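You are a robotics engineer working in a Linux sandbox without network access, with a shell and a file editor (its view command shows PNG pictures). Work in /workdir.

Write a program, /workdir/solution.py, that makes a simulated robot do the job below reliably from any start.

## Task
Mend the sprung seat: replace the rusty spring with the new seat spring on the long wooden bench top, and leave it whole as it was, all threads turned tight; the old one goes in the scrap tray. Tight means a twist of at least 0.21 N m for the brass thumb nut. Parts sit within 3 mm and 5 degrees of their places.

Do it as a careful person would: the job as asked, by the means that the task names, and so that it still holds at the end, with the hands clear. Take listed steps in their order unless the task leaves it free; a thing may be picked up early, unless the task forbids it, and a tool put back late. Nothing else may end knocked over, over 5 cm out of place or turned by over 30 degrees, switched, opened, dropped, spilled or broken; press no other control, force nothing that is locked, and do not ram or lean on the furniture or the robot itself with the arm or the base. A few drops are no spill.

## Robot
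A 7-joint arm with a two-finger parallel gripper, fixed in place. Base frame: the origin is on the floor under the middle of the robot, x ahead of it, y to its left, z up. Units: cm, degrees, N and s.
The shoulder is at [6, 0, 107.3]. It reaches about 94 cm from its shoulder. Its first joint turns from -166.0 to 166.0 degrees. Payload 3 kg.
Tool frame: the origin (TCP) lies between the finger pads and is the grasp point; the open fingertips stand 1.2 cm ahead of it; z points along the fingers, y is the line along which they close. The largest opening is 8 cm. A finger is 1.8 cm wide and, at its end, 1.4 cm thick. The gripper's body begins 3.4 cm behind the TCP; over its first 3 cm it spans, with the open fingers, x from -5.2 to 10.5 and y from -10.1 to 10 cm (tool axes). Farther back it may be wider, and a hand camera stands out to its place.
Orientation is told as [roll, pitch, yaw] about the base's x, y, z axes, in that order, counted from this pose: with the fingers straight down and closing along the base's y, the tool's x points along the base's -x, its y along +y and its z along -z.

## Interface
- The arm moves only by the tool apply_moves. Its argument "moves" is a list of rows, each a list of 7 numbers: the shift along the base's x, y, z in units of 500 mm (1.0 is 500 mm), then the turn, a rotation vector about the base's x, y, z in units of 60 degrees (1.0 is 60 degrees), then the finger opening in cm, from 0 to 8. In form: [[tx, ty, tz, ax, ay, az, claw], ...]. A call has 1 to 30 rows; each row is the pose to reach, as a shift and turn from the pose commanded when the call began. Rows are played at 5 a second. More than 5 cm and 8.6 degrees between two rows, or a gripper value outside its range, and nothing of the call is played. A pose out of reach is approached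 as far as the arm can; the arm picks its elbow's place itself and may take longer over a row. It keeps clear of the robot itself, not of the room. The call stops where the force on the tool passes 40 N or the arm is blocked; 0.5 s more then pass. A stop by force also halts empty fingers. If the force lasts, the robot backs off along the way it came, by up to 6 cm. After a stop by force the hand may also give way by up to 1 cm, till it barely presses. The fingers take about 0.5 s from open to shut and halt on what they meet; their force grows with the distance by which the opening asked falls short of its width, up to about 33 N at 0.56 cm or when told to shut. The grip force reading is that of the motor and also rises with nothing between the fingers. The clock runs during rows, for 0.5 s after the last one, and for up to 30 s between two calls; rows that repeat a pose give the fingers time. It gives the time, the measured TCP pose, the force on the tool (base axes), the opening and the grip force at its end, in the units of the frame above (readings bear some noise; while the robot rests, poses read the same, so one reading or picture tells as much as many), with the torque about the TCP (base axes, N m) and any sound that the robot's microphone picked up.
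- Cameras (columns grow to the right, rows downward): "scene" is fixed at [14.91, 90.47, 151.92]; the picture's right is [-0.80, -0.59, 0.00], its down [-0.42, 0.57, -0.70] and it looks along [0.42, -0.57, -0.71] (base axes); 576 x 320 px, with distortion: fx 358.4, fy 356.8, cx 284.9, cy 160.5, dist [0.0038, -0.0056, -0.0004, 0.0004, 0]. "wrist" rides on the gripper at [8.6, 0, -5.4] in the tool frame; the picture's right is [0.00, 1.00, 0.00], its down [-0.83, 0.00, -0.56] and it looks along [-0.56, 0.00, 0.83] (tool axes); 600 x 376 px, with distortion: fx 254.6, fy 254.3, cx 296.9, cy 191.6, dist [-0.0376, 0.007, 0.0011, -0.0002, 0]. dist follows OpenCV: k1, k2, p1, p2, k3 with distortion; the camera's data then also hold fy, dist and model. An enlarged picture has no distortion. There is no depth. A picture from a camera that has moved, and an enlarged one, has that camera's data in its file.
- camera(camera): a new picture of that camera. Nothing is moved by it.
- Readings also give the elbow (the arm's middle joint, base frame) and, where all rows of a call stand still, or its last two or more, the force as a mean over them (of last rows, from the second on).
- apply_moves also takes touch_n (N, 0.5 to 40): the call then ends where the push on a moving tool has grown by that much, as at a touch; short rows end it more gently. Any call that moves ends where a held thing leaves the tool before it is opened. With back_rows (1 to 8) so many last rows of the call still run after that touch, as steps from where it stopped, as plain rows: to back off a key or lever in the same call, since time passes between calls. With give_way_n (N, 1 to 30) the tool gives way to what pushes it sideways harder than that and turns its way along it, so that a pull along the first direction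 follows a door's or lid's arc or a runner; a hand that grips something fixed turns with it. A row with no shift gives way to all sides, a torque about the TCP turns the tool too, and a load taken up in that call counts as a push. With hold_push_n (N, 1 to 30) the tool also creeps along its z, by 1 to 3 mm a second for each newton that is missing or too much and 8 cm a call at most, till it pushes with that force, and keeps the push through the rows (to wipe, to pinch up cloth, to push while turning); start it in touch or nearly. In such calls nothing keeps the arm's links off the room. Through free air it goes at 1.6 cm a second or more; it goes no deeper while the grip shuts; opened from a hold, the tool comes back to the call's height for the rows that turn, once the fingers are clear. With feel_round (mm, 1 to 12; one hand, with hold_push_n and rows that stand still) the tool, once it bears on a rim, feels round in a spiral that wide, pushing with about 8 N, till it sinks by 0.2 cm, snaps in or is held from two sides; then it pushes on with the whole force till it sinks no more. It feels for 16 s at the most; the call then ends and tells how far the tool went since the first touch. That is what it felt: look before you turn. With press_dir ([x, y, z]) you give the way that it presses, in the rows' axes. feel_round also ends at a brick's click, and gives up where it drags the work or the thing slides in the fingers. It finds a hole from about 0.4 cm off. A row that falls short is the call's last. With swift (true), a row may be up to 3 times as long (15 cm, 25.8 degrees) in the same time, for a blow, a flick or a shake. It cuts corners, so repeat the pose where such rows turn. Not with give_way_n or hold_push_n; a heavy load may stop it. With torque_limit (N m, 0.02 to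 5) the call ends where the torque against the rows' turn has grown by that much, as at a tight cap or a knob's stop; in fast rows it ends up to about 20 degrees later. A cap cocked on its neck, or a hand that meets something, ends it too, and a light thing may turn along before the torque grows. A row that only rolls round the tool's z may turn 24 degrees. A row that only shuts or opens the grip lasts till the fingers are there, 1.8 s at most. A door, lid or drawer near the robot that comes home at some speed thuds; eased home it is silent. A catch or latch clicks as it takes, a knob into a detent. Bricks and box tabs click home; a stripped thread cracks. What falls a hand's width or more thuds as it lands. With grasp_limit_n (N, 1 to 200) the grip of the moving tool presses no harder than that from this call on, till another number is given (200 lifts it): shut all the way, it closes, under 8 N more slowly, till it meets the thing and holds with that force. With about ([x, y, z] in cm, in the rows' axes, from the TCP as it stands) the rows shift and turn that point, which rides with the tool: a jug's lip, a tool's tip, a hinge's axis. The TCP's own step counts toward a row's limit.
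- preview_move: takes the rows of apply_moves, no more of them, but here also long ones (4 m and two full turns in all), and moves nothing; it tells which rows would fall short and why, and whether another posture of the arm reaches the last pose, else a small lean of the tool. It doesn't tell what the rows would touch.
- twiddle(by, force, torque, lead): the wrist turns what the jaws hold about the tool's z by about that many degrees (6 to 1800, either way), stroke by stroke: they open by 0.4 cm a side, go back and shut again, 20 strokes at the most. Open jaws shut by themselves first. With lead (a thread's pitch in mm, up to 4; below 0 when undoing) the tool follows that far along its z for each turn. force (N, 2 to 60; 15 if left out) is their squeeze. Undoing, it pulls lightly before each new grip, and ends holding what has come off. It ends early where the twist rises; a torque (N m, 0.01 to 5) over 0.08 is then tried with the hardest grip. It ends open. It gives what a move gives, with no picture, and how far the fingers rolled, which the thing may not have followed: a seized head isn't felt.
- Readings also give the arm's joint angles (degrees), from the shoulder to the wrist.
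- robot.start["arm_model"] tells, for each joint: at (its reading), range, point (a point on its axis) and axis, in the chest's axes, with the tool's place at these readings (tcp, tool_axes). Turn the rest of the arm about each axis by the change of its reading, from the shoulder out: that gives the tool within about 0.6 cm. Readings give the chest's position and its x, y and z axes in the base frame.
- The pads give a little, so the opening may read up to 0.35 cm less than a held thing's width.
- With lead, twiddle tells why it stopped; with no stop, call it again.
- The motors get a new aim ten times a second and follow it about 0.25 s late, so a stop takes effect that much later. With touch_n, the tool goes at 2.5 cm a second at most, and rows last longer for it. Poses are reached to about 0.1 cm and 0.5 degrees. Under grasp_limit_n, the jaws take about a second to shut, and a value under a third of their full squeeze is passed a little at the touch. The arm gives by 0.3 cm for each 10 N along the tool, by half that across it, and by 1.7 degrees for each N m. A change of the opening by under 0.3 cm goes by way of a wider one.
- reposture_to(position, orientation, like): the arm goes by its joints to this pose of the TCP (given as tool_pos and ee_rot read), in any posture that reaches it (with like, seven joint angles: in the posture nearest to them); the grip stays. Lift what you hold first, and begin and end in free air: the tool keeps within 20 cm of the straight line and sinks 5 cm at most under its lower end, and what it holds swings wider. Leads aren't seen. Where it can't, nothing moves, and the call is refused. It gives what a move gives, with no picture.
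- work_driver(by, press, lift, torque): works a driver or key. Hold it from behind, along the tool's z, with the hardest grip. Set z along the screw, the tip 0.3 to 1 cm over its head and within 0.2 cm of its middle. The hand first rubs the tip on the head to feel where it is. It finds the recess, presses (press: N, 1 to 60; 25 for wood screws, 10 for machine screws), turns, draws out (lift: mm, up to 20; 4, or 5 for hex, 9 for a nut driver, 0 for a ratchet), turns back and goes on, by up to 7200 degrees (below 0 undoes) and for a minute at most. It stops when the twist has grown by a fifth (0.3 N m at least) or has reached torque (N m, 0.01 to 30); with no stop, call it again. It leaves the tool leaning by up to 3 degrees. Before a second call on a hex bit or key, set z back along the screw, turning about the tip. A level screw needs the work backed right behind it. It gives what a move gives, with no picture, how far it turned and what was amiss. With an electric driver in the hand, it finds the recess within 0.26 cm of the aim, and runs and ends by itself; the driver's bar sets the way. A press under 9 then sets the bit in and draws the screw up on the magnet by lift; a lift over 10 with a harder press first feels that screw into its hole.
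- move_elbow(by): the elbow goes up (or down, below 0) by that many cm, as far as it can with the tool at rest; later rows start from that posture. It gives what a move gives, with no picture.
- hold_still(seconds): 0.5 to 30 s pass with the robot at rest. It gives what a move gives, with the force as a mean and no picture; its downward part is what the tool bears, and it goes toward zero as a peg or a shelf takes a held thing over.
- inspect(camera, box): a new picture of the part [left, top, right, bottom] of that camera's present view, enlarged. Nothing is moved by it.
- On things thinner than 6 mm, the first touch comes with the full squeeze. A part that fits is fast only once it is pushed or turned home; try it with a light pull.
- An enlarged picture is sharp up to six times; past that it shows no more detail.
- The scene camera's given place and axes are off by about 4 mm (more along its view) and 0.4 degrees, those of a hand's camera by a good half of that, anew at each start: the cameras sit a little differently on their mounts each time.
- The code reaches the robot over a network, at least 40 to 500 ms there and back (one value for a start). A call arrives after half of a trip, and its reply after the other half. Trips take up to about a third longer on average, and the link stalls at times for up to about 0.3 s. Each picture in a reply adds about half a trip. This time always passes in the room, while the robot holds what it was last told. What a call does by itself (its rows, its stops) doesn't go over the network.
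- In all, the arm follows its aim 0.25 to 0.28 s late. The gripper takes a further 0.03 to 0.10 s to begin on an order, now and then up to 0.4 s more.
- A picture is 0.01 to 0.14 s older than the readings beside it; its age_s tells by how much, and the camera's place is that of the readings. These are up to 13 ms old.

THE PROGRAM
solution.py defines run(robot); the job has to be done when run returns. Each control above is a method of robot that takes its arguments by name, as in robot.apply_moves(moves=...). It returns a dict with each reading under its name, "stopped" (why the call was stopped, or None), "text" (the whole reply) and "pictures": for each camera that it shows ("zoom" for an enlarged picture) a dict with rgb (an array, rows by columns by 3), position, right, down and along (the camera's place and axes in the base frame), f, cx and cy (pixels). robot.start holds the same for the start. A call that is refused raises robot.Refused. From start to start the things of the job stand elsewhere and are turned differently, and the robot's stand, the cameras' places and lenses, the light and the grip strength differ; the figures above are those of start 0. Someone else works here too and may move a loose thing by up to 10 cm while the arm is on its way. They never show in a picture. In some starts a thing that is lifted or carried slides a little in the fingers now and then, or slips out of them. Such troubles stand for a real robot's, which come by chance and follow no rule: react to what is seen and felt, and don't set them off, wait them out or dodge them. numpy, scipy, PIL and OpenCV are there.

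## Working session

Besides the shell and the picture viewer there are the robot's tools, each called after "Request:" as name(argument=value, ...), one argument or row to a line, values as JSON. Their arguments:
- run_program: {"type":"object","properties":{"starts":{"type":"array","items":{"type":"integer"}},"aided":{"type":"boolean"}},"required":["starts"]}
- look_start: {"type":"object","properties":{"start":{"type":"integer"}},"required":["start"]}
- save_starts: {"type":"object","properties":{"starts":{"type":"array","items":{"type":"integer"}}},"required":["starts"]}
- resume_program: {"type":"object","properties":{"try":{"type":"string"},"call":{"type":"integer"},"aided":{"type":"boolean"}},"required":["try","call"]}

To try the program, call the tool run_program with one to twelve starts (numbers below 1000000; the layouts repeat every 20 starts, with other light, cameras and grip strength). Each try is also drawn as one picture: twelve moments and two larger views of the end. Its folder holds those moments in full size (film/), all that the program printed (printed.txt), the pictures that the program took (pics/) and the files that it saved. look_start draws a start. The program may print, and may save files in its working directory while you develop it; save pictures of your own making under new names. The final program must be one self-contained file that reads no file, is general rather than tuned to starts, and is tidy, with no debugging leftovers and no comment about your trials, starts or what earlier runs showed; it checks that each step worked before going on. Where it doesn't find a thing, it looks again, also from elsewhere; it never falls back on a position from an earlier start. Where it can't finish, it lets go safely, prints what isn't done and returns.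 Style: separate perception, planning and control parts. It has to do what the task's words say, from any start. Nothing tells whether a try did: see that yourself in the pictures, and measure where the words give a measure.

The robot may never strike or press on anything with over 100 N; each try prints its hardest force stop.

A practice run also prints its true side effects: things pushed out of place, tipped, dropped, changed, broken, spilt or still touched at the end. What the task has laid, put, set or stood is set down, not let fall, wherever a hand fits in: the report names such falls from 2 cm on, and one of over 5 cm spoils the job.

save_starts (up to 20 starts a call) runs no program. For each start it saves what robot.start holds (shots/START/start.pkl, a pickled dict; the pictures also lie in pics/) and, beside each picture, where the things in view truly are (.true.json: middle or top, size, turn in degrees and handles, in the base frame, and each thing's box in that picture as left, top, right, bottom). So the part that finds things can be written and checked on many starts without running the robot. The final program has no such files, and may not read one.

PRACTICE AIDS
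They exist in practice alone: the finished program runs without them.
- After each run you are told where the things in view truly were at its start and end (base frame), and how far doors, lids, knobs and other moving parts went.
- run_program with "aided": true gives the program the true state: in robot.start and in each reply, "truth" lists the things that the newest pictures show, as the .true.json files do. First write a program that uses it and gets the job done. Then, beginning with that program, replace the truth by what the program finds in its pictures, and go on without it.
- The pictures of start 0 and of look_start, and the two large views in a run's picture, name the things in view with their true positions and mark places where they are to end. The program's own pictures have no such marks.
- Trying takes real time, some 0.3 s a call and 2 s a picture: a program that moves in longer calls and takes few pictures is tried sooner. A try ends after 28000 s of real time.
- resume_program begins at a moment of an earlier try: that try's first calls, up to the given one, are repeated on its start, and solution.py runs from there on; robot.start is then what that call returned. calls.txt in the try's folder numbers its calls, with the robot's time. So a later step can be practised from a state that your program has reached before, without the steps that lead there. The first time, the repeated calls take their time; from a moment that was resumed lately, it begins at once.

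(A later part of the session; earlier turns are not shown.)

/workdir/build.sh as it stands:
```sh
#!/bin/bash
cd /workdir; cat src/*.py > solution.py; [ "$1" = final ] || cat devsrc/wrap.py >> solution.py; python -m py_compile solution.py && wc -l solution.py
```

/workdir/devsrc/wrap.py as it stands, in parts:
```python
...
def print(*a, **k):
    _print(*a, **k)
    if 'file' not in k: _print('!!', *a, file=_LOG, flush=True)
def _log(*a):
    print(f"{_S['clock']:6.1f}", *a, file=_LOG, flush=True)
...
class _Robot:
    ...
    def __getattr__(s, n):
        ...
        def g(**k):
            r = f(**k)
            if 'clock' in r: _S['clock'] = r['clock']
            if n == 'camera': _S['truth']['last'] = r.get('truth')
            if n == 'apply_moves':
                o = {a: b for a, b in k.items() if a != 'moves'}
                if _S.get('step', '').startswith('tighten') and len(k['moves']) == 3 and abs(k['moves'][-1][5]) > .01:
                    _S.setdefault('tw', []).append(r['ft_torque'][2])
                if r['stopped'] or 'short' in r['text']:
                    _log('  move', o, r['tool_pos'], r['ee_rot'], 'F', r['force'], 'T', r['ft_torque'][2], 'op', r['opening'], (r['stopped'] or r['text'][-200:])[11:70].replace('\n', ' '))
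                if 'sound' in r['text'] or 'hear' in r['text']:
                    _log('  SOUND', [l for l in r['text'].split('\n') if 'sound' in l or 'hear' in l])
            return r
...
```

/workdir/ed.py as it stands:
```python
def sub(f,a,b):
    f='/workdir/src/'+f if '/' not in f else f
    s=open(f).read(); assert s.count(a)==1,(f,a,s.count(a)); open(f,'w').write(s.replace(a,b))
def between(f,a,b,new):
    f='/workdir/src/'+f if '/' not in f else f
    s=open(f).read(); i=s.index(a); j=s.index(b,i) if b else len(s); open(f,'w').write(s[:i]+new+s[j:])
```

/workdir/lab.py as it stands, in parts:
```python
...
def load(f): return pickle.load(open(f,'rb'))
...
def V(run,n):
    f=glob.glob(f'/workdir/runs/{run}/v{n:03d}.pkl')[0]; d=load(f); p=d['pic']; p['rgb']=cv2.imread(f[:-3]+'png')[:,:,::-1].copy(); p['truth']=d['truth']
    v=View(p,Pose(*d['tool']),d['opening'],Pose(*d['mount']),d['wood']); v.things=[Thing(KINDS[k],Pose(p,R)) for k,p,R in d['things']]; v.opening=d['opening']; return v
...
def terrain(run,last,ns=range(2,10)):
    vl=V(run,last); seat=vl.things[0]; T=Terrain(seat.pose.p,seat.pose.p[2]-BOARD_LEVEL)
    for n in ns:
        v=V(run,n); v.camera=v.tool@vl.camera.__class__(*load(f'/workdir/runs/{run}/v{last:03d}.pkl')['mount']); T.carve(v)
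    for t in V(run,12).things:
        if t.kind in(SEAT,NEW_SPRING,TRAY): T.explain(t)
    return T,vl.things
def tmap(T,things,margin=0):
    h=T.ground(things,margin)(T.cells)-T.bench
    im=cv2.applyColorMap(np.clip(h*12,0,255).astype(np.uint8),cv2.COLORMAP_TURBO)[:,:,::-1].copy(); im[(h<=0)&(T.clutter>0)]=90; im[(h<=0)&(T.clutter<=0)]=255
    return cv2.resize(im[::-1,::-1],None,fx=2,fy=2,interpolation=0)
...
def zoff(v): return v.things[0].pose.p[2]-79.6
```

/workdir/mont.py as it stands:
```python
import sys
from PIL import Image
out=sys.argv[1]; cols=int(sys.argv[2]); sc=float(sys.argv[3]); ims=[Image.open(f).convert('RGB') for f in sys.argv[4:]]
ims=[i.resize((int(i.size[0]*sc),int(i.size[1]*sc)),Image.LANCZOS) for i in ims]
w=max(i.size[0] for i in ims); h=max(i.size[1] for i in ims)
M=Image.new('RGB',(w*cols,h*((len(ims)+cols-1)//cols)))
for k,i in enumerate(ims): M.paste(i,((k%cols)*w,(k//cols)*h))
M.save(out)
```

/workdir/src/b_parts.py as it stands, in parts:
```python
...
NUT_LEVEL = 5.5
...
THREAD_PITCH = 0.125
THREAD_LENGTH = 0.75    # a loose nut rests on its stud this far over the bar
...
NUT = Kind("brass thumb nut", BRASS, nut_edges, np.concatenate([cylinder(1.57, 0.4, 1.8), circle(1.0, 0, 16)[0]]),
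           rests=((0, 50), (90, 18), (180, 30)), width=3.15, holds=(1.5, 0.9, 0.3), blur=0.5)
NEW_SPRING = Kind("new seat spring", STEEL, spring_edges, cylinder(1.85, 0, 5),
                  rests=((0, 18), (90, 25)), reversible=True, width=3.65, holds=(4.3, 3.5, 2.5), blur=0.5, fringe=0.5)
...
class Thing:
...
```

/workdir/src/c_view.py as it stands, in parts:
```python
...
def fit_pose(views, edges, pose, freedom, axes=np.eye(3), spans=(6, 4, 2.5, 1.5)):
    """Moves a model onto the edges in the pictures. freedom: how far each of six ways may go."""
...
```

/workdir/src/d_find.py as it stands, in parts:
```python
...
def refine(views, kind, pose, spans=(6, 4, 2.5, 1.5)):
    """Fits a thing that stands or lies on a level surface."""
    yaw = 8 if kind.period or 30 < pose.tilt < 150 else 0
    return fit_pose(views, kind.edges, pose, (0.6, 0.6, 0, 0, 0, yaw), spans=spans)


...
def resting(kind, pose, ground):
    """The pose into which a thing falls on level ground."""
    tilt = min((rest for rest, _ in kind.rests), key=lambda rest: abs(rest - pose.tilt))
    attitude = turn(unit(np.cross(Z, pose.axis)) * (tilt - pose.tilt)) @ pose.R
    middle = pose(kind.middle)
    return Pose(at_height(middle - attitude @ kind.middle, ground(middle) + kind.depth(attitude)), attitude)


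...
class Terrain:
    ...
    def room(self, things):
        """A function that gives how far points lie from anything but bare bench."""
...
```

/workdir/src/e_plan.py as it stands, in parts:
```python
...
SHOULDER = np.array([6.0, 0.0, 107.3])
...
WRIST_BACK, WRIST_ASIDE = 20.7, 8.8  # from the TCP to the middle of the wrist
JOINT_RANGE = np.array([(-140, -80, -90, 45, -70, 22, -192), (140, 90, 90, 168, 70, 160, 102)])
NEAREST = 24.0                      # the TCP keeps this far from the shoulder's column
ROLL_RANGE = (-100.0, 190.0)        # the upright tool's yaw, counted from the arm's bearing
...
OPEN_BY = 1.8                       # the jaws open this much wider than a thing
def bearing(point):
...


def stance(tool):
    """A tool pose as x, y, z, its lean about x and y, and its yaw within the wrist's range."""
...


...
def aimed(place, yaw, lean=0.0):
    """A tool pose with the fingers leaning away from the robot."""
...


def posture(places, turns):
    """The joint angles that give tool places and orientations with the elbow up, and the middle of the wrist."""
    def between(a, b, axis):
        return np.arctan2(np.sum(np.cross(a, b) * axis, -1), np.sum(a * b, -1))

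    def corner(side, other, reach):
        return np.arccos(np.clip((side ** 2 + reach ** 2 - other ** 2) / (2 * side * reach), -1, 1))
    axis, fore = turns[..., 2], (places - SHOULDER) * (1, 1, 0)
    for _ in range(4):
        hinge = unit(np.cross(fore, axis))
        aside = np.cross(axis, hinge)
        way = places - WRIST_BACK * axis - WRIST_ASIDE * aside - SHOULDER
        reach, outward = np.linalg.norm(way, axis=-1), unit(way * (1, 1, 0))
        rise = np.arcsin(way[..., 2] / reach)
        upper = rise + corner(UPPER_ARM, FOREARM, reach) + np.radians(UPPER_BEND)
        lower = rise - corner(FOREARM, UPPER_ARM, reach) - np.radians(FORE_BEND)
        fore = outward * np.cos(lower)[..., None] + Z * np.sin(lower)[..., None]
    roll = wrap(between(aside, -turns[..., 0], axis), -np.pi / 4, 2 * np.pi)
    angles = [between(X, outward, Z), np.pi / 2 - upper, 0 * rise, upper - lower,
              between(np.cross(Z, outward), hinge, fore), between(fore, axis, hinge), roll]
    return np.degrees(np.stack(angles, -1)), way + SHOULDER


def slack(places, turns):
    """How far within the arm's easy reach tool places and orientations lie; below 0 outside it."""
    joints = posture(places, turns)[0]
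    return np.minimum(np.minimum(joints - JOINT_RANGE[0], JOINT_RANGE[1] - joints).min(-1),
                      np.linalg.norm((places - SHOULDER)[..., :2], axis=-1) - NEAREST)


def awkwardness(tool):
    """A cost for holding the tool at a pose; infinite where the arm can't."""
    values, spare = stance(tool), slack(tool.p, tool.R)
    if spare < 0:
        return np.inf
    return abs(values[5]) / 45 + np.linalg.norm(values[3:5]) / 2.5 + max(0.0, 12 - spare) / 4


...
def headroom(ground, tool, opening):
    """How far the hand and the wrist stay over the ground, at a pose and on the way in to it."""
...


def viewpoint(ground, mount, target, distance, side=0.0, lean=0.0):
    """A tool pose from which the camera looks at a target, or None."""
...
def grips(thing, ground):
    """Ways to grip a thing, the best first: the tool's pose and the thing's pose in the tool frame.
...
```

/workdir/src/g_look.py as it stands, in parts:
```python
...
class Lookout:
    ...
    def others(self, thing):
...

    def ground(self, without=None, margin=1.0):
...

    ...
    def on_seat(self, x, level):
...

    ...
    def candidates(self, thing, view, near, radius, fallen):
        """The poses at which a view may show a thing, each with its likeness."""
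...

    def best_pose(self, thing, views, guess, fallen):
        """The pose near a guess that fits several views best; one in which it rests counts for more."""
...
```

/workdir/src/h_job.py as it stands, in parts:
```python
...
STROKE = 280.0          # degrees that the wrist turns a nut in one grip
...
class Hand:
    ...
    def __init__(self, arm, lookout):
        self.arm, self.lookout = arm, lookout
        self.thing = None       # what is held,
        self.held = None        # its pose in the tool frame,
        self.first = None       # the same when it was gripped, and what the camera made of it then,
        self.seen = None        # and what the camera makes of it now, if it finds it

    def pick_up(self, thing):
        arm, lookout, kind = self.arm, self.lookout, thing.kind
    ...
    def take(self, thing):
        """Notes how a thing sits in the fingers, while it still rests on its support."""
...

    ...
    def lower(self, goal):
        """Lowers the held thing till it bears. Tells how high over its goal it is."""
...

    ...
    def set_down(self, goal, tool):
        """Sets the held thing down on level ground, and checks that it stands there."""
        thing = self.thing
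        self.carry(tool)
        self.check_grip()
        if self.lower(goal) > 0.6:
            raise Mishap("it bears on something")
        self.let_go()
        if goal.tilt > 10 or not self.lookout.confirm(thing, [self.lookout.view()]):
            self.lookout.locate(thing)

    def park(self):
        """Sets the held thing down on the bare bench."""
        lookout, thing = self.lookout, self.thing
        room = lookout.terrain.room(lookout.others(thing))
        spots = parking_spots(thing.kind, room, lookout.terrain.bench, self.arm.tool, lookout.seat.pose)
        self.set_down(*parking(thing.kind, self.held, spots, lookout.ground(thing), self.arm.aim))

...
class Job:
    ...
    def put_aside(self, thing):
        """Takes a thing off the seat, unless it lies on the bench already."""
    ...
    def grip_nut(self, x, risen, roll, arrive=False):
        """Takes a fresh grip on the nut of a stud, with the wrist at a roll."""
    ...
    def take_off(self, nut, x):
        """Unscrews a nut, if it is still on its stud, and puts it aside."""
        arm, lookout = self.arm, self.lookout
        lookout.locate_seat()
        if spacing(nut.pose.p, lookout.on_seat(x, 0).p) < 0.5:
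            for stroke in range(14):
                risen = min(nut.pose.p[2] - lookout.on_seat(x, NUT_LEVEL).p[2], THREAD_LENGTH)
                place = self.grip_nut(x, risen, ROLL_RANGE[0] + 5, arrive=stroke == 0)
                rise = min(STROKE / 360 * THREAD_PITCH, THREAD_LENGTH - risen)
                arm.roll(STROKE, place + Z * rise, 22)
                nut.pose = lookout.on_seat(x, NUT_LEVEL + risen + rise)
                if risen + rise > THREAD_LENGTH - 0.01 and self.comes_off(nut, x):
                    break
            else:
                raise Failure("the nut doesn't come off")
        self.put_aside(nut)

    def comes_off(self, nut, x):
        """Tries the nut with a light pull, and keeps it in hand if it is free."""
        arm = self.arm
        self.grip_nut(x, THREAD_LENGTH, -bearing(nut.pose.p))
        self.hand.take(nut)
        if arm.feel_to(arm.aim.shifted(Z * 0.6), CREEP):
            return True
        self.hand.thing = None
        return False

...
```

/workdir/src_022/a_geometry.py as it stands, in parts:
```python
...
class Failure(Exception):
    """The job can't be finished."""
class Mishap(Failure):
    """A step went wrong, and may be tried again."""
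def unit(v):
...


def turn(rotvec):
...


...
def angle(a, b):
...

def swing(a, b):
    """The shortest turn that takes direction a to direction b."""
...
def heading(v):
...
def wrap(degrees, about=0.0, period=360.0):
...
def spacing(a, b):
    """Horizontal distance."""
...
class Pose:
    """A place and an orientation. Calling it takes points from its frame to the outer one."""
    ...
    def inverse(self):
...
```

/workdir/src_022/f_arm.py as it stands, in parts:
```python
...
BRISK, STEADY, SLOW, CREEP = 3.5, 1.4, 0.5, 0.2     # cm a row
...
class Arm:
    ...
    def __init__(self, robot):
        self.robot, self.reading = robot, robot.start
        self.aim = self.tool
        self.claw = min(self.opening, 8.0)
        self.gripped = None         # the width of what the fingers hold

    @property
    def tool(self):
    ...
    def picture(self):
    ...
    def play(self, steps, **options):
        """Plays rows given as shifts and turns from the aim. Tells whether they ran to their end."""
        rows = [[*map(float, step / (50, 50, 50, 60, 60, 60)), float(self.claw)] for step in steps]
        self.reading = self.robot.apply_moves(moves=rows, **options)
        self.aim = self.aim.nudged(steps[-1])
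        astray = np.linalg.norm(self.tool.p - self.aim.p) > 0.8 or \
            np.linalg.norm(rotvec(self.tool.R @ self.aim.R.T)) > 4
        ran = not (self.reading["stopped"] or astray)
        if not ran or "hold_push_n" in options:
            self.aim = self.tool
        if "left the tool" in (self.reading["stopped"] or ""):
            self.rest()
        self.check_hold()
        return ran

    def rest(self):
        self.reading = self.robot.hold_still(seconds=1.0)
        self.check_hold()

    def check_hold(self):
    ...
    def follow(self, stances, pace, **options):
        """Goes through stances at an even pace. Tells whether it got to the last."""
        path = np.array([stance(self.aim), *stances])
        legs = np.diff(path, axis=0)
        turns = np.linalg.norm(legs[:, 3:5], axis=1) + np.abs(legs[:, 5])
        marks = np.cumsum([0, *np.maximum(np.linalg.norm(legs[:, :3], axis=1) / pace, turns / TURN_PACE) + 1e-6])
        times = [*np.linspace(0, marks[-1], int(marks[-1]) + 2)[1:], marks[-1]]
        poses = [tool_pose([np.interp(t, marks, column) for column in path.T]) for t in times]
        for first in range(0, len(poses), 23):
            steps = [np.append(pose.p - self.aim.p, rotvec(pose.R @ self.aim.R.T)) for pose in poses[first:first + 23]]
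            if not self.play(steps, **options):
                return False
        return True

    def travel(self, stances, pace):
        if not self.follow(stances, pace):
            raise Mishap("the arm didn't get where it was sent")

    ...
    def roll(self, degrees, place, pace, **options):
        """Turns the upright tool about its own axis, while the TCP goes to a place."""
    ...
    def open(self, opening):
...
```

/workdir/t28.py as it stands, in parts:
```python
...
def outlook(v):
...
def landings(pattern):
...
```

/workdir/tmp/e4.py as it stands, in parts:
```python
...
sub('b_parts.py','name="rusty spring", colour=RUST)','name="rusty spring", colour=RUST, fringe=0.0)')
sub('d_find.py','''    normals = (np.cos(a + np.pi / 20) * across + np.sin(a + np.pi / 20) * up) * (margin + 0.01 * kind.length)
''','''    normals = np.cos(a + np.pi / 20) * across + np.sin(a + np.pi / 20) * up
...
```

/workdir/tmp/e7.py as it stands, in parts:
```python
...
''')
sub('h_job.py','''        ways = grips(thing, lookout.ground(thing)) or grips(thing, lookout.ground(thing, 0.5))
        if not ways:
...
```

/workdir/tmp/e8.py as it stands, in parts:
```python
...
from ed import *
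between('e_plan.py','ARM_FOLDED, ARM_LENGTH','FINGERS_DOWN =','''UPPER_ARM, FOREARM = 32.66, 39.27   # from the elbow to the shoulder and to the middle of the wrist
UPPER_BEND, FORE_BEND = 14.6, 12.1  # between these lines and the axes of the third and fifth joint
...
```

```bash
cd /workdir && cat > tmp/e40.py <<'E'
import sys; sys.path.insert(0,'/workdir')
from ed import *
sub('d_find.py','''    """Fits a thing that stands or lies on a level surface."""
    yaw = 8 if kind.period or 30 < pose.tilt < 150 else 0
    return fit_pose(views, kind.edges, pose, (0.6, 0.6, 0, 0, 0, yaw), spans=spans)
''','''    """Fits a thing that rests on a level surface. One close view from low down doesn't fix its distance."""
    yaw = 8 if kind.period or 30 < pose.tilt < 150 else 0
    sight = pose(kind.middle) - views[0].camera.p
    low = len(views) == 1 and np.linalg.norm(sight) < 16 and angle(sight, -Z) > 62
    freedom = (0.05, 0.6, 0.2, 0, 0, yaw) if low else (0.6, 0.6, 0, 0, 0, yaw)
    return fit_pose(views, kind.edges, pose, freedom, turn(Z * heading(sight)), spans)
''')
sub('d_find.py','''    tilt = min((rest for rest, _ in kind.rests), key=lambda rest: abs(rest - pose.tilt))
''','''    tilt, _ = min(kind.rests, key=lambda rest: abs(rest[0] - pose.tilt) / rest[1])
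''')
sub('f_arm.py','''        self.gripped = None         # the width of what the fingers hold
''','''        self.gripped = None         # the width of what the fingers hold
        self.stopped = ""           # what stopped the last rows
''')
between('f_arm.py','''        ran = not (self.reading["stopped"] or astray)''','''    def rest(self)''','''        self.stopped = self.reading["stopped"] or ""
        if self.stopped or astray or "hold_push_n" in options:
            self.aim = self.tool
        if "left the tool" in self.stopped:
            self.rest()
        self.check_hold()
        return not (self.stopped or astray)

    def raise_elbow(self):
        """The elbow sinks sideways as the arm goes about, which takes poses out of its reach."""
        if abs(self.reading["joint angles"][2]) > 38:
            self.reading = self.robot.move_elbow(by=20)

''')
sub('f_arm.py','''        """Goes through stances at an even pace. Tells whether it got to the last."""''','''        """Goes through stances at an even pace. Tells whether it got to the last without meeting anything."""''')
sub('f_arm.py','''            if not self.play(steps, **options):
                return False
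        return True
''','''            if pace > SLOW:
                self.raise_elbow()
            if not self.play(steps, **options):
                if not self.stopped:
                    raise Mishap("the arm doesn't reach there")
                return False
        return True
''')
sub('f_arm.py','''raise Mishap("the arm didn't get where it was sent")''','''raise Mishap("the arm met something")''')
sub('h_job.py','''        self.seen = None        # and what the camera makes of it now, if it finds it
''','''        self.seen = None        # and what the camera makes of it now, if it finds it
        self.blocked = []       # things as they were held where something lay under them
''')
sub('h_job.py','''        if self.lower(goal) > 0.6:
            raise''','''        if self.lower(goal) > (0.6 if goal.tilt < 10 else 1.2):
            self.blocked.append(Thing(thing.kind, goal))
            raise''')
sub('h_job.py','''lookout.terrain.room(lookout.others(thing))''','''lookout.terrain.room(lookout.others(thing) + self.blocked)''')
between('h_job.py','''            for stroke in range(14):
                risen = min(nut''','''        self.hand.take(nut)''','''            for stroke in range(15):
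                risen = min(nut.pose.p[2] - lookout.on_seat(x, NUT_LEVEL).p[2], THREAD_LENGTH)
                loose = risen > THREAD_LENGTH - 0.01
                if loose and self.comes_off(nut, x, arrive=stroke == 0):
                    break
                place = self.grip_nut(x, risen, ROLL_RANGE[0] + 5, arrive=stroke == 0 and not loose)
                rise = min(STROKE / 360 * THREAD_PITCH, THREAD_LENGTH - risen)
                arm.roll(STROKE, place + Z * rise, 22)
                nut.pose = lookout.on_seat(x, NUT_LEVEL + risen + rise)
            else:
                raise Failure("the nut doesn't come off")
        self.put_aside(nut)

    def comes_off(self, nut, x, arrive):
        """Tries the nut with a light pull, and keeps it in hand if it is free."""
        arm = self.arm
        self.grip_nut(x, THREAD_LENGTH, -bearing(nut.pose.p), arrive)
''')
sub('/workdir/devsrc/wrap.py','''            if n == 'camera':''','''            if n == 'move_elbow': _log('  elbow', np.round(r['joint angles']).astype(int))
            if n == 'camera':''')
E
python tmp/e40.py && ./build.sh && (python t35.py 0 & python t35.py 1; wait) 2>&1 | cut -c1-230
```

```text
1718 solution.py
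80 brass t 180 @[-8. -6.  1.] | pick 36d y0 a17 put 48u y117 a22 ->96 (2+1s) | pick 18d y118 a12 put 40u y110 a18 ->32 (1+0s)
81 brass t 180 @[ 9. -7.  1.] NO GRIP
80 brass t 180 @[ 8. -6.  1.] | pick 24d y-20 a12 put 50u y112 a24 ->106 (2+1s) | pick 2u y112 a3 put 46u y110 a21 ->44 (1+0s)
81 mountin 36 @[  5. -10.   1.] | pick 6u y4 a4 put 30u y-46 a13 ->12 (0+0s)
80 rusty s 90 @[ 2. -4.  2.] | pick 4u y66 a3 put 0d y58 a1 ->90 (1+2s) | pick 31u y236 a19 put 42d y90 a19 ->18 (1+1s)
83 brass t 180 @[-9. -7.  1.] | pick 12d y-40 a8 put 12d y-23 a5 ->180 (2+3s) | pick 48u y110 a24 put 32d y135 a16 ->100 (3+1s) | pick 36u y133 a17 put 28d y-10 a14 ->26 (1+1s)
80 new sea 90 @[-3. -1.  2.] |! pick 9d y57 a5 put 6d y58 a4 ->90 (3+2s) | pick 31u y236 a19 put 42d y93 a19 ->18 (1+1s)
83 brass t 180 @[11.  7.  1.] | pick 42u y10 a17 put 32d y38 a16 ->106 (2+1s) | pick 24u y39 a10 put 30d y70 a14 ->36 (1+0s)
85 brass t 180 @[-8. -7.  1.] | pick 42u y130 a22 put 32d y208 a17 ->106 (2+1s) | pick 2u y28 a3 put 46u y20 a19 ->44 (1+1s)
82 brass t 180 @[-9. -7.  1.] | pick 0u y0 a2 put 0d y-5 a2 ->180 (2+3s) | pick 48u y-40 a20 put 32d y200 a17 ->100 (3+1s) | pick 0u y20 a2 put 46u y20 a19 ->44 (1+1s)
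85 mountin 5 @[ 1. -8.  1.] | pick 8u y-10 a4 put 7u y-37 a5 ->0 (0+0s)
87 brass t 180 @[-10.  -7.   1.] | pick 48u y130 a24 put 32d y134 a16 ->100 (2+1s) | pick 13d y-45 a8 put 42u y-60 a18 ->36 (1+1s)
82 brass t 180 @[ 9. -6.  1.] |! pick 0u y0 a2 put 0u y3 a2 ->180 (7+3s) | pick 48u y-40 a20 put 32d y196 a17 ->100 (3+1s) | pick 7d y17 a6 put 40u y-0 a16 ->44 (1+1s)
82 mountin 101 @[  5. -16.  -3.] | pick 12u y-4 a7 put 11u y-28 a5 ->102 (0+0s) | pick 30u y152 a18 put 37d y177 a19 ->34 (0+0s)
87 brass t 180 @[10.  7.  1.] | pick 24d y130 a12 put 50u y-63 a21 ->106 (2+1s) | pick 24u y117 a15 put 30d y70 a14 ->36 (1+0s)
82 new sea 15 @[-2.  2.  3.] | pick 15u y-30 a7 put 0d y-2 a0 ->0 (1+1s)
87 mountin 5 @[ 1. -8.  1.] | pick 7u y-5 a4 put 9u y-6 a4 ->0 (0+0s)
87 new sea 90 @[-26. -17.  -4.] | pick 48u y-17 a20 put 38d y158 a19 ->4 (2+1s)
84 brass t 180 @[-10.  -6.   1.] | pick 12d y-20 a8 put 12d y-19 a8 ->180 (2+3s) | pick 48u y80 a21 put 32d y243 a20 ->100 (3+1s) | pick 7u y63 a7 put 46u y80 a20 ->44 (1+0s)
89 brass t 180 @[-10.  -6.   1.] |! pick 0u y0 a3 put 0d y-3 a2 ->180 (4+4s) | pick 48u y0 a19 put 32d y114 a16 ->100 (3+1s) | pick 42u y113 a19 put 28d y120 a14 ->20 (1+1s)
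86 brass t 180 @[-8. -7.  1.] | pick 0u y-10 a2 put 0d y-4 a2 ->180 (2+3s) | pick 48u y70 a21 put 32d y203 a17 ->100 (3+1s) | pick 9d y23 a7 put 44u y70 a19 ->40 (1+1s)
86 brass t 180 @[10.  7.  1.] | pick 6d y160 a6 put 6d y86 a4 ->180 (2+3s) | pick 48u y-70 a21 put 32d y73 a14 ->100 (3+1s) | pick 30u y72 a14 put 30d y70 a14 ->30 (1+1s)
89 brass t 180 @[10. -6.  1.] |! pick 0d y10 a3 put 0u y7 a2 ->180 (7+4s) | pick 48u y0 a19 put 32d y114 a16 ->100 (3+1s) | pick 48u y112 a22 put 28d y120 a14 ->14 (1+1s)
86 mountin 101 @[ -3. -14.  -3.] NO GRIP
89 mountin 101 @[  3. -15.  -3.] |! pick 12u y7 a8 put 11u y3 a4 ->102 (0+0s) | pick 0u y3 a3 put 43u y3 a17 ->58 (0+0s)
91 brass t 180 @[-28.  -1.  -5.] | pick 48u y100 a21 put 32d y125 a16 ->100 (3+1s) | pick 36u y127 a17 put 28d y120 a14 ->26 (1+1s)
88 brass t 180 @[-8. -5.  1.] |! pick 18d y-20 a10 put 18d y246 a15 ->180 (4+3s) | pick 48u y90 a21 put 32d y242 a20 ->100 (3+1s) | pick 8u y62 a7 put 46u y90 a20 ->44 (1+0s)
88 brass t 180 @[10. -7.  1.] NO GRIP
91 brass t 180 @[10. -6.  1.] |! pick 36d y70 a18 put 48u y2 a19 ->96 (7+1s) | pick 14d y3 a7 put 42u y0 a17 ->36 (1+1s)
88 mountin 101 @[  1. -15.  -3.] |! pick 12u y-9 a7 put 11u y-8 a5 ->102 (0+0s) | pick 24u y172 a16 put 37d y172 a19 ->40 (0+0s)
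91 mountin 101 @[  2. -16.  -3.] |! pick 18u y9 a9 put 17u y-119 a12 ->102 (0+4s) | pick 42u y61 a20 put 33d y61 a16 ->26 (0+0s)
92 brass t 180 @[-7. -7.  1.] | pick 48u y140 a24 put 32d y182 a17 ->100 (3+1s) | pick 14d y3 a6 put 42u y0 a17 ->36 (1+1s)
92 brass t 180 @[ 8. -7.  1.] | pick 0d y10 a2 put 0u y-0 a0 ->180 (2+3s) | pick 48u y-50 a20 put 32d y80 a15 ->100 (3+2s) | pick 36u y80 a16 put 28d y80 a13 ->26 (1+1s)
92 mountin 38 @[  2. -10.   1.] | pick 0u y8 a2 put 28u y-18 a12 ->10 (0+0s)
92 rusty s 90 @[ 2. -3.  2.] | pick 12u y68 a6 put 12u y-41 a6 ->90 (1+2s) | pick 48u y-40 a20 put 38d y96 a17 ->4 (1+1s)
```

```bash
cd /workdir && cat > t38.py <<'E'
from t28 import *
for run,a,b,k,t in landings('023_*'):
    if (run[-2:],k.name[:5]) not in (('81','brass'),('88','brass'),('86','mount')): continue
    far=V(run,a); vs=[V(run,n) for n in range(a+1,a+4)]; L=outlook(far); c=np.array(t['centre'])+Z*zoff(far)
    L.terrain,_=terrain(run,12)
    mine=[x for x in far.things if x.kind is k]; me=mine[0 if k is not NUT or a<21 else 1]
    g=max(L.candidates(me,far,c,4,True),key=lambda e:e[0])[1]
    me.pose=L.best_pose(me,vs,g,True)
    print(run,k.name,me.pose.tilt,me.middle,L.seat.pose.inverse()(me.middle),t)
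    for m in (1,.5,0):
        G=L.ground(me,m); w=grips(me,G); print(' margin',m,len(w), 'ground here',G(me.middle)-L.seat.pose.p[2])
    print([(x.kind.name[:6],L.seat.pose.inverse()(x.middle).round(1)) for x in L.things])
    cv2.imwrite(f'tmp/g{run[-2:]}.png',np.concatenate([vs[2].picture['rgb'],cv2.resize(tmap(L.terrain,L.others(me),0),(376,376))],1)[:,:,::-1])
E
python t38.py; python mont.py tmp/a.png 1 0.8 tmp/g81.png tmp/g88.png tmp/g86.png
```

```text
023_start81 brass thumb nut 0.0 [59.39 20.83 85.85] [-11.43  -0.16   6.4 ] {'name': 'brass thumb nut', 'centre': [59.4, 20.8, 86.0], 'size': [3.2, 3.2, 1.8], 'yaw': -3.0, 'tilt': 0, 'foot_top_z': [85.1, 86.9]}
 margin 1 270 ground here 5.500000381469732
 margin 0.5 390 ground here 5.500000381469732
 margin 0 584 ground here 5.500000381469732
[('sprung', array([ 0. ,  0. , -0.4])), ('mounti', array([0. , 0. , 5.2])), ('brass ', array([-11.4,  -0.2,   6.4])), ('brass ', array([8.5, 0. , 6.4])), ('rusty ', array([0. , 0. , 2.5])), ('new se', array([-25.4,  14.2,  -3.1])), ('scrap ', array([29. ,  2.2, -4.3]))]
023_start81 brass thumb nut 180.0 [54.33 -0.17 80.35] [ 9.15 -6.72  0.9 ] {'name': 'brass thumb nut', 'centre': [54.4, -0.1, 80.5], 'size': [3.2, 3.2, 1.8], 'yaw': -164.0, 'tilt': 180, 'foot_top_z': [79.6, 81.4]}
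 margin 1 0 ground here -9.536742595628311e-08
 margin 0.5 0 ground here -9.536742595628311e-08
 margin 0 0 ground here -9.536742595628311e-08
[('sprung', array([ 0. ,  0. , -0.4])), ('mounti', array([0. , 0. , 5.2])), ('brass ', array([-11.4,  -0.2,   6.6])), ('brass ', array([ 9.2, -6.7,  0.9])), ('rusty ', array([0. , 0. , 2.5])), ('new se', array([-25.4,  14.2,  -3.1])), ('scrap ', array([29. ,  2.2, -4.3]))]
023_start86 mounting bar 101.0 [46.86 15.28 76.14] [ -3.44 -14.45  -3.39] {'name': 'mounting bar', 'centre': [45.5, 15.3, 75.9], 'size': [23.6, 4.4, 3.2], 'yaw': -93.0, 'tilt': 101, 'foot_top_z': [73.5, 78.4]}
 margin 1 0 ground here -5.599999999999994
 margin 0.5 0 ground here -5.599999999999994
 margin 0 0 ground here -5.599999999999994
[('sprung', array([ 0. ,  0. , -0.4])), ('mounti', array([ -3.4, -14.5,  -3.4])), ('brass ', array([-8.3, -6.6,  1. ])), ('brass ', array([9.8, 6.6, 1. ])), ('rusty ', array([0. , 0. , 2.5])), ('new se', array([-23.9,  -0.5,  -3.1])), ('scrap ', array([35.3, -7.2, -4.3]))]
023_start88 brass thumb nut 180.0 [52.12 35.01 80.63] [-8.1 -5.1  0.9] {'name': 'brass thumb nut', 'centre': [52.1, 35.0, 80.5], 'size': [3.2, 3.2, 1.8], 'yaw': 179.0, 'tilt': 180, 'foot_top_z': [79.6, 81.4]}
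 margin 1 0 ground here -9.536742595628311e-08
 margin 0.5 9 ground here -9.536742595628311e-08
 margin 0 28 ground here -9.536742595628311e-08
[('sprung', array([ 0. ,  0. , -0.4])), ('mounti', array([0. , 0. , 5.2])), ('brass ', array([-8.1, -5.1,  0.9])), ('brass ', array([8.5, 0. , 6.4])), ('rusty ', array([0. , 0. , 2.5])), ('new se', array([-24.8,  -3.8,  -3.1])), ('scrap ', array([37.7,  7.6, -4.3]))]
023_start88 brass thumb nut 180.0 [47.53 17.56 80.63] [ 9.83 -7.07  0.9 ] {'name': 'brass thumb nut', 'centre': [47.6, 17.6, 80.5], 'size': [3.2, 3.2, 1.8], 'yaw': -178.0, 'tilt': 180, 'foot_top_z': [79.6, 81.4]}
 margin 1 0 ground here -9.536742595628311e-08
 margin 0.5 0 ground here -9.536742595628311e-08
 margin 0 0 ground here -9.536742595628311e-08
[('sprung', array([ 0. ,  0. , -0.4])), ('mounti', array([0. , 0. , 5.2])), ('brass ', array([-8.1, -5.1,  0.8])), ('brass ', array([ 9.8, -7.1,  0.9])), ('rusty ', array([0. , 0. , 2.5])), ('new se', array([-24.8,  -3.8,  -3.1])), ('scrap ', array([37.7,  7.6, -4.3]))]
```

View /workdir/tmp/a.png

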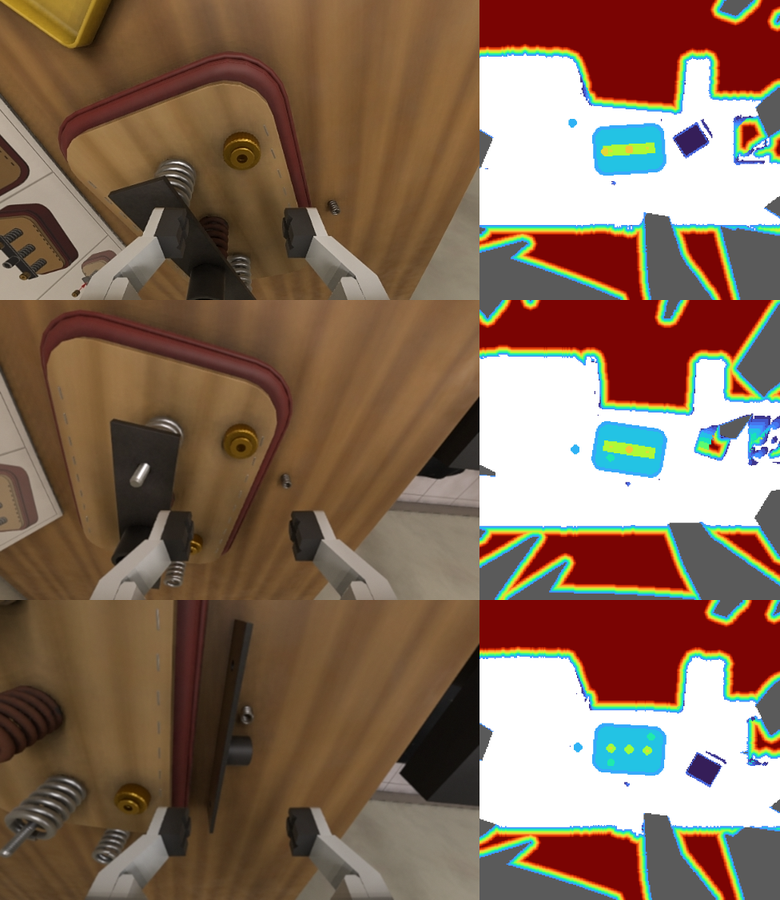

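```bash
cd /workdir && cat > t39.py <<'E'
from t28 import *
import collections
for run,a,b,k,t in landings('023_*'):
    if (run[-2:],k.name[:5]) not in (('81','brass'),('88','brass'),('86','mount')) or t['tilt']<5: continue
    far=V(run,a); vs=[V(run,n) for n in range(a+1,a+4)]; L=outlook(far); c=np.array(t['centre'])+Z*zoff(far)
    L.terrain,_=terrain(run,12)
    mine=[x for x in far.things if x.kind is k]; me=mine[0 if k is not NUT or a<21 else 1]
    g=max(L.candidates(me,far,c,4,True),key=lambda e:e[0])[1]
    me.pose=pose=L.best_pose(me,vs,g,True); G=L.ground(me,0); kind=k; out=[]
    for spin in range(0,360,90 if kind.period else 10):
        closing = (pose.R if kind.period else swing(Z, pose.axis)) @ turn(Z * spin) @ X
        for lean, hold, back in product(range(-48, 49, 6), kind.holds[1:], (0, 0.3, 0.6)) if abs(closing[2]) < 0.45 else ():
            along = turn(closing * lean) @ unit(closing * closing[2] - Z)
            tool = Pose(pose(Z * hold) - back * along, np.stack([np.cross(closing, along), closing, along], 1))
            room=headroom(G,tool,kind.width+OPEN_BY)
            out.append((room,slack(tool.p,tool.R),spin,lean,hold,back,tool))
    ok=[o for o in out if o[0]>.2]
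    print(run,k.name,len(ok),'best room',max(o[0] for o in out).__round__(2))
    for o in sorted(ok,key=lambda o:-o[1])[:3]+sorted([o for o in out if o[1]>0],key=lambda o:-o[0])[:2]: print('  ',np.round(o[:6],2),stance(o[6])[3:].round(),posture(o[6].p,o[6].R)[0].round())
print([ (j['range']) for j in load('shots/0/start.pkl')['arm_model']['joints']] if 'joints' in load('shots/0/start.pkl')['arm_model'] else load('shots/0/start.pkl')['arm_model'])
E
python t39.py | cut -c1-600
```

```text
023_start81 brass thumb nut 269 best room 0.81
   [ 0.5  -0.14 70.    0.    0.3   0.6 ] [ 0.  0. 20.] [ -0.  18.  -0. 140.  -0.  22. -20.]
   [ 0.5  -0.14 80.    0.    0.3   0.6 ] [ 0.  0. 10.] [ -0.  18.  -0. 140.  -0.  22. -10.]
   [ 0.5  -0.14 90.    0.    0.3   0.6 ] [0. 0. 0.] [ -0.  18.  -0. 140.  -0.  22.  -0.]
   [  0.04   3.77 260.    -6.     0.3    0.6 ] [ -1.   6. 190.] [  -0.   19.   -0.  136.   -2.   31. -188.]
   [  0.04   8.87 270.    -6.     0.3    0.6 ] [ -0.   6. 180.] [  -0.   19.   -0.  136.   -0.   31. -180.]
023_start86 mounting bar 0 best room 0.18
   [ -2.     3.92   0.   -12.     2.5    0.6 ] [  1.  12. 177.] [  21.   22.   -0.  143.   11.   26. -167.]
   [ -2.     3.92 180.    12.     2.5    0.6 ] [ 1. 12. -3.] [ 21.  22.  -0. 143.  11.  26.  13.]
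023_start88 brass thumb nut 132 best room 0.81
   [  0.53  10.3  300.    30.     0.3    0.6 ] [-15. -26. 150.] [ 41.  28.  -0. 121. -60.  34. -57.]
   [  0.27   9.93 300.    30.     0.3    0.3 ] [-15. -26. 150.] [ 41.  29.  -0. 121. -60.  34. -56.]
   [  0.59   8.32 300.    24.     0.3    0.6 ] [-12. -21. 150.] [ 39.  28.  -0. 122. -50.  30. -66.]
   [  0.81   3.28 280.     6.     0.3    0.6 ] [ -1.  -6. 170.] [  37.   28.   -0.  123.  -10.   25. -123.]
   [  0.73   2.13 110.   -12.     0.3    0.6 ] [ -4. -11. -20.] [ 37.  27.  -0. 124. -26.  24.  81.]
023_start88 brass thumb nut 331 best room 0.81
   [  0.59  -1.77 310.    24.     0.3    0.6 ] [-15. -18. 140.] [ 23.  15.  -0. 144. -72.  23. -49.]
   [ 0.5  -2.43 60.    0.    0.3   0.6 ] [ 0.  0. 30.] [ 23.  14.  -0. 146.  -0.  20.  -7.]
   [ 0.5  -2.43 90.    0.    0.3   0.6 ] [0. 0. 0.] [ 23.  14.  -0. 146.  -0.  20.  23.]
   [  0.04   5.41 280.    -6.     0.3    0.6 ] [  1.   6. 170.] [  23.   15.   -0.  143.    7.   27. -154.]
   [-0.07  6.54 70.    6.    0.3   0.6 ] [-2.  6. 20.] [ 23.  15.  -0. 142.   1.  29.   2.]
{'at': [78.01, -7.75, 0.88, 129.08, 0.13, 58.66, 78.79], 'range': [[-164.0, 164.0], [-99.0, 99.0], [-164.0, 164.0], [6.0, 174.0], [-164.0, 164.0], [-33.0, 179.0], [-209.0, 119.0]], 'point': [[6.0, 0.0, 0.0], [6.0, 0.0, 0.0], [5.12, -4.17, 31.31], [6.69, 3.86, 32.42], [13.87, 40.24, 19.5], [13.87, 40.24, 19.5], [15.57, 48.88, 8.8]], 'axis': [[0.0, 0.0, 1.0], [-0.9782, 0.2077, 0.0], [-0.028, -0.1319, 0.9909], [-0.9812, 0.1928, -0.0021], [0.1657, 0.8379, -0.5201], [-0.981, 0.194, -0.0001], [0.0001, 0.0, -1.0]], 'slides': [False, False, False, False, False, False, False], 'tcp': [15.57, 48.87, -1.
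```

```bash
cd /workdir && python - <<'E'
from lab import *
for z in (75.5,82,90,100):
    print(z,[ (r,posture(aimed(np.array([6+r,0,z]),0).p,aimed(np.array([6+r,0,z]),0).R)[0][[1,3,4,5]].round().astype(int).tolist()) for r in (26,30,34,38,44,50,70,78,84)])
E
grep -h "joint angles" -m1 runs/022_start14/calls.txt | head -2; head -c 600 runs/022_start14/calls.txt; grep -h " park " runs/02[2-4]_*/log.txt | sed -E 's/.*park \[ *([-0-9]+)\. +([-0-9]+)\..*/\1 \2/' | awk '{print int(sqrt(($1-6)^2+$2^2))}' | sort -n | uniq -c | head -8
```

```text
75.5 [(26, [24, 146, 180, -9]), (30, [27, 139, 180, -14]), (34, [31, 131, 180, -18]), (38, [20, 156, 0, 3]), (44, [24, 146, 0, 10]), (50, [29, 135, 0, 16]), (70, [52, 87, 0, 40]), (78, [70, 53, 0, 57]), (84, [84, 27, 0, 70])]
82 [(26, [-7, 180, 0, 7]), (30, [-3, 173, 0, 9]), (34, [2, 166, 0, 12]), (38, [6, 159, 0, 14]), (44, [13, 148, 0, 19]), (50, [19, 137, 0, 24]), (70, [45, 90, 0, 45]), (78, [62, 58, 0, 60]), (84, [79, 27, 0, 74])]
90 [(26, [-34, 180, 0, 34]), (30, [-24, 174, 0, 31]), (34, [-16, 167, 0, 30]), (38, [-10, 160, 0, 30]), (44, [-1, 149, 0, 32]), (50, [8, 137, 0, 35]), (70, [37, 90, 0, 53]), (78, [55, 58, 0, 67]), (84, [73, 27, 0, 80])]
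100 [(26, [-53, 173, 0, 60]), (30, [-42, 167, 0, 54]), (34, [-32, 161, 0, 51]), (38, [-24, 155, 0, 49]), (44, [-13, 144, 0, 49]), (50, [-3, 133, 0, 50]), (70, [31, 86, 0, 64]), (78, [52, 50, 0, 78]), (84, [65, 27, 0, 88])]
1 0.8 s apply_moves
2 4.4 s apply_moves
3 4.4 s camera
4 6.4 s apply_moves
5 6.5 s camera
6 8.6 s apply_moves
7 8.7 s camera
8 11.7 s apply_moves
9 11.8 s camera
10 14.5 s apply_moves
11 14.5 s camera
12 17.6 s apply_moves
13 17.7 s camera
14 21.3 s apply_moves
15 21.4 s camera
16 26.3 s apply_moves
17 26.3 s camera
18 29.6 s apply_moves
19 29.7 s camera
20 36.2 s apply_moves
21 36.3 s camera
22 43.7 s apply_moves
23 43.8 s camera
24 47.2 s apply_moves
25 47.3 s camera
26 49.0 s apply_moves
27 52.0 s apply_moves
28 53.6 s apply_moves
29 54.8 s apply_moves
30 58.2 s apply_moves
31 59.6 s apply_      1 35
      2 37
      3 38
      3 39
      3 43
      1 45
      8 46
      6 47
```

```bash
cd /workdir && cat > tmp/e41.py <<'E'
import sys; sys.path.insert(0,'/workdir')
from ed import *
sub('e_plan.py','45, -70, 22, -192), (140, 90, 90, 168, 70, 160, 102)','45, -70, -8, -192), (140, 90, 90, 170, 70, 160, 102)')
sub('e_plan.py','''        hinge = unit(np.cross(fore, axis))
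''','''        hinge = unit(np.cross(fore, axis))
        hinge *= np.sign(np.sum(hinge * np.cross(Z, fore), -1, keepdims=True))
''')
between('e_plan.py','def slack(','def awkwardness','''def slack(places, turns):
    """How far within the arm's easy reach tool places and orientations lie; below 0 outside it.

    A leaning tool keeps well out of line with the forearm, where the wrist would flip over.
    """
    joints = posture(places, turns)[0]
    joints[..., 5] -= np.minimum(np.degrees(np.arccos(np.clip(-turns[..., 2, 2], -1, 1))), 28)
    return np.minimum(np.minimum(joints - JOINT_RANGE[0], JOINT_RANGE[1] - joints).min(-1),
                      np.linalg.norm((places - SHOULDER)[..., :2], axis=-1) - NEAREST)


''')
E
python tmp/e41.py; python - <<'E'
from lab import *
for z in (75.5,82,90,100,113):
    print(z,[ (r,int(slack(*(lambda t:(t.p,t.R))(aimed(np.array([6+r,0,z]),0))))) for r in (26,30,32,34,38,44,50,60,70,76,78,80,84)])
E
(python t35.py 0 & python t35.py 1; wait) 2>&1 | sed -E 's/ \([0-9]+\+[0-9]+s\)//g; s/ y-?[0-9]+ a[0-9]+//g' | cut -c1-150
```

```text
75.5 [(26, -110), (30, -110), (32, -110), (34, -110), (38, 11), (44, 17), (50, 24), (60, 35), (70, 37), (76, 19), (78, 7), (80, -18), (84, -18)]
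82 [(26, -10), (30, -3), (32, 0), (34, 3), (38, 10), (44, 20), (50, 26), (60, 36), (70, 44), (76, 22), (78, 12), (80, -3), (84, -18)]
90 [(26, -10), (30, -3), (32, 0), (34, 3), (38, 10), (44, 20), (50, 26), (60, 36), (70, 45), (76, 23), (78, 13), (80, -2), (84, -18)]
100 [(26, -2), (30, 2), (32, 5), (34, 8), (38, 14), (44, 20), (50, 26), (60, 36), (70, 40), (76, 17), (78, 4), (80, -18), (84, -18)]
113 [(26, 2), (30, 6), (32, 8), (34, 10), (38, 14), (44, 20), (50, 26), (60, 36), (70, 26), (76, -18), (78, -18), (80, -18), (84, -18)]
80 brass t 180 @[-8. -6.  1.] | pick 36d put 48u ->96 | pick 18d put 40u ->32
81 brass t 180 @[ 9. -7.  1.] | pick 6d put 6d ->180 | pick 48u put 32d ->100 | pick 0u put 46u ->44
80 brass t 180 @[ 8. -6.  1.] | pick 24d put 50u ->106 | pick 10d put 44u ->40
81 mountin 36 @[  5. -10.   1.] | pick 0u put 28u ->8
80 rusty s 90 @[ 2. -4.  2.] | pick 4u put 0d ->90 | pick 42u put 36d ->12
83 brass t 180 @[-9. -7.  1.] | pick 6d put 6d ->180 | pick 48u put 32d ->100 | pick 8d put 44u ->40
80 new sea 90 @[-3. -1.  2.] |! pick 9d put 6d ->90 | pick 42u put 36d ->12
83 brass t 180 @[11.  7.  1.] | pick 42u put 32d ->106 | pick 24u put 30d ->36
82 brass t 180 @[-9. -7.  1.] | pick 6d put 6d ->180 | pick 48u put 32d ->100 | pick 6d put 40u ->44
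85 brass t 180 @[-8. -7.  1.] | pick 42u put 32d ->106 | pick 6d put 40u ->44
85 mountin 5 @[ 1. -8.  1.] | pick 5d put 1u ->0
82 brass t 180 @[ 9. -6.  1.] | pick 12d put 12d ->180 | pick 30d put 50u ->100 | pick 36u put 28d ->26
87 brass t 180 @[-10.  -7.   1.] | pick 48u put 32d ->100 | pick 19d put 40u ->32
82 mountin 101 @[  5. -16.  -3.] | pick 0u put 43u ->58
82 new sea 15 @[-2.  2.  3.] | pick 15u put 0d ->0
87 brass t 180 @[10.  7.  1.] | pick 24d put 50u ->106 | pick 18d put 40u ->32
87 mountin 5 @[ 1. -8.  1.] | pick 4u put 3u ->0
84 brass t 180 @[-10.  -6.   1.] | pick 12d put 12d ->180 | pick 48u put 32d ->100 | pick 3d put 46u ->44
87 new sea 90 @[-26. -17.  -4.] | pick 48u put 38d ->4
86 brass t 180 @[-8. -7.  1.] | pick 6d put 6d ->180 | pick 48u put 32d ->100 | pick 3u put 46u ->44
89 brass t 180 @[-10.  -6.   1.] | pick 6d put 6d ->180 | pick 48u put 32d ->100 | pick 6u put 46u ->44
86 brass t 180 @[10.  7.  1.] | pick 6d put 6d ->180 | pick 48u put 32d ->100 | pick 30u put 30d ->30
86 mountin 101 @[ -3. -14.  -3.] NO GRIP
89 brass t 180 @[10. -6.  1.] | pick 12d put 12d ->180 | pick 48u put 32d ->100 | pick 30u put 30d ->30
89 mountin 101 @[  3. -15.  -3.] | pick 0u put 45u ->56
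88 brass t 180 @[-8. -5.  1.] | pick 18d put 18d ->180 | pick 48u put 32d ->100 | pick 2u put 46u ->44
91 brass t 180 @[-28.  -1.  -5.] | pick 48u put 32d ->100 | pick 13d put 42u ->36
88 brass t 180 @[10. -7.  1.] | pick 6d put 6d ->180 | pick 48u put 32d ->100 | pick 3u put 46u ->44
91 brass t 180 @[10. -6.  1.] | pick 6d put 6d ->180 | pick 48u put 32d ->100 | pick 25u put 30d ->36
88 mountin 101 @[  1. -15.  -3.] |! pick 12d put 41u ->48
91 mountin 101 @[  2. -16.  -3.] | pick 0u put 43u ->58
92 brass t 180 @[-7. -7.  1.] | pick 48u put 32d ->100 | pick 10d put 44u ->40
92 brass t 180 @[ 8. -7.  1.] | pick 6d put 6d ->180 | pick 48u put 32d ->100 | pick 0u put 46u ->44
92 mountin 38 @[  2. -10.   1.] | pick 0u put 28u ->10
92 rusty s 90 @[ 2. -3.  2.] | pick 12u put 12u ->90 | pick 36u put 38d ->16
```

```bash
cd /workdir && python - <<'E'
from ed import *
sub('e_plan.py','np.sum(hinge * np.cross(Z, fore), -1, keepdims=True)','np.sum(hinge * np.cross(Z, places - SHOULDER), -1, keepdims=True)')
E
python - <<'E'
import sys; sys.path.insert(0,'/workdir')
from lab import *
for z in (75.5,78.5):
    print(z,[ (r,int(slack(*(lambda t:(t.p,t.R))(aimed(np.array([6+r,0,z]),0))))) for r in (26,30,32,34,36,38,44,50,60,70,76,78,80,84)])
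import json
rs=[]
for f in sorted(glob.glob('/workdir/shots/*/pics/*scene.true.json')):
    d=json.load(open(f)); d=d if isinstance(d,list) else d.get('things',d)
    o={}
    for t in d:
        c=t.get('centre',t.get('top'))
        if c and t['name'] in('seat spring','scrap tray','sprung seat'): o.setdefault(t['name'],[]).append(int(spacing(np.array(c),SHOULDER)))
    rs.append(o)
for k in ('seat spring','scrap tray','sprung seat'): print(k,sorted(x for o in rs for x in o.get(k,[])))
E
./build.sh
```

```text
75.5 [(26, -5), (30, 0), (32, 3), (34, 6), (36, 9), (38, 11), (44, 17), (50, 24), (60, 35), (70, 37), (76, 19), (78, 7), (80, -18), (84, -18)]
78.5 [(26, -7), (30, -1), (32, 1), (34, 5), (36, 8), (38, 12), (44, 20), (50, 26), (60, 36), (70, 41), (76, 21), (78, 10), (80, -8), (84, -18)]
seat spring [51, 51, 51, 51, 52, 52, 53, 53, 53, 53, 54, 54, 54, 54, 55, 56, 56, 58, 58, 59, 59, 60, 60, 60, 60, 60, 60, 60, 61, 61, 61, 61, 62, 62, 63, 63, 64, 64, 65, 66, 66, 66, 67, 68, 68, 68, 69, 69, 71, 71, 72, 74, 75, 76, 78, 79, 81, 84, 84, 87]
scrap tray [46, 46, 46, 46, 48, 48, 48, 48, 48, 50, 50, 51, 51, 53, 53, 53, 57, 58, 58, 59, 59, 60, 60, 60, 61, 62, 62, 62, 62, 66, 66]
sprung seat [51, 51, 54, 54, 55, 55, 56, 56, 56, 56, 56, 56, 58, 60, 62, 62, 64, 68, 70, 73]
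1723 solution.py
```

```bash
cd /workdir && python - <<'E'
from lab import *
import json
for f in sorted(glob.glob('/workdir/shots/*/pics/*scene.true.json'),key=lambda f:int(f.split('/')[3])):
    d=json.load(open(f)); d=d if isinstance(d,list) else d.get('things',d)
    sp=[np.array(t['centre']) for t in d if t['name']=='seat spring']
    n=[c for c in sp if c[2]<78]
    for c in n:
        if spacing(c,SHOULDER)>74:
            th=Thing(NEW_SPRING,Pose(c-Z*2.5)); G=lambda p: 74+0*p[...,0]
            w=grips(th,G); print(f.split('/')[3],c,int(spacing(c,SHOULDER)),len(w),stance(w[0][0])[3:].round() if w else None, viewpoint(G,Pose((8.6,0,-5.4),np.array([[0,-.83,-.56],[1,0,0],[0,-.56,.83]])),c,17) is not None)
E
grep -h "take new seat" runs/0{17,19,22,24}_*/log.txt | grep -v "stance \[ *-\?0\. *-\?0\. " | cut -c1-200
```

```text
0 [48.7 66.4 76.5] 78 635 [ 0.  0. -0.] True
1 [72.8 35.8 76.5] 75 804 [ 0.  0. -0.] True
10 [53.1 69.8 76.5] 84 190 [ 14. -12.  50.] True
12 [66.4 54.  76.5] 81 396 [ 3. -5. 30.] True
16 [57.  67.2 76.5] 84 178 [ 14. -12.  50.] True
17 [65.1 65.1 76.5] 87 5 [ 31. -18.  60.] True
 305.1 v46 take new seat spring held [ 1.05 -0.03  4.25] op 3.6 stance [ -4. -15. -15.] free [-0.09 -0.03  0.01] [ 0.41 -1.35 -0.11] 0.66 False at[66.49 53.85 76.37] tilt0/0 err[ 0.09 -0.05 -0.13]
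 406.7 v47 take new seat spring held [1.19 0.03 4.1 ] op 3.61 stance [ 12. -14.  41.] free [ 0.05  0.   -0.01] [-0.28  0.57  0.09] 0.47 False at[53.17 69.84 76.62] tilt0/0 err[0.07 0.04 0.12]
 395.4 v47 take new seat spring held [-2.57 -0.01  3.43] op 3.57 stance [ 28. -23. 230.] free [ 0.01  0.07 -0.07] [-0.62 -0.88 -0.47] 0.77 False at[65.06 65.11 76.47] tilt0/0 err[-0.04  0.01 -0.03]
 431.0 v45 take new seat spring held [1.21 0.02 4.22] op 3.68 stance [ 14. -11.  50.] free [0.02 0.02 0.  ] 0.0 0.53 False at[56.9  67.22 76.5 ] tilt0/0 err[0.   0.02 0.  ]
 404.9 v45 take new seat spring held [1.12 0.01 4.06] op 3.59 stance [ 12. -14.  40.] free [0.05 0.   0.04] 2.0 0.51 False at[53.22 69.79 76.51] tilt0/0 err[0.12 0.09 0.01]
 536.9 v74 take new seat spring held [0.04 0.08 4.34] op 3.68 stance [-1. -0. -0.] free [-0.07  0.   -0.06] -1.0 0.61 False at[50.56 39.56 76.35] tilt0/0 err[-0.04  0.06 -0.15]
 583.3 v82 take new seat spring held [2.28 0.17 2.89] op 3.68 stance [-46. -13. 109.] free [-0.02 -0.01  0.02] -1.0 0.49 False at[51.43 34.55 75.7 ] tilt90/90 err[ 0.03 -0.05 -0.1 ]
```

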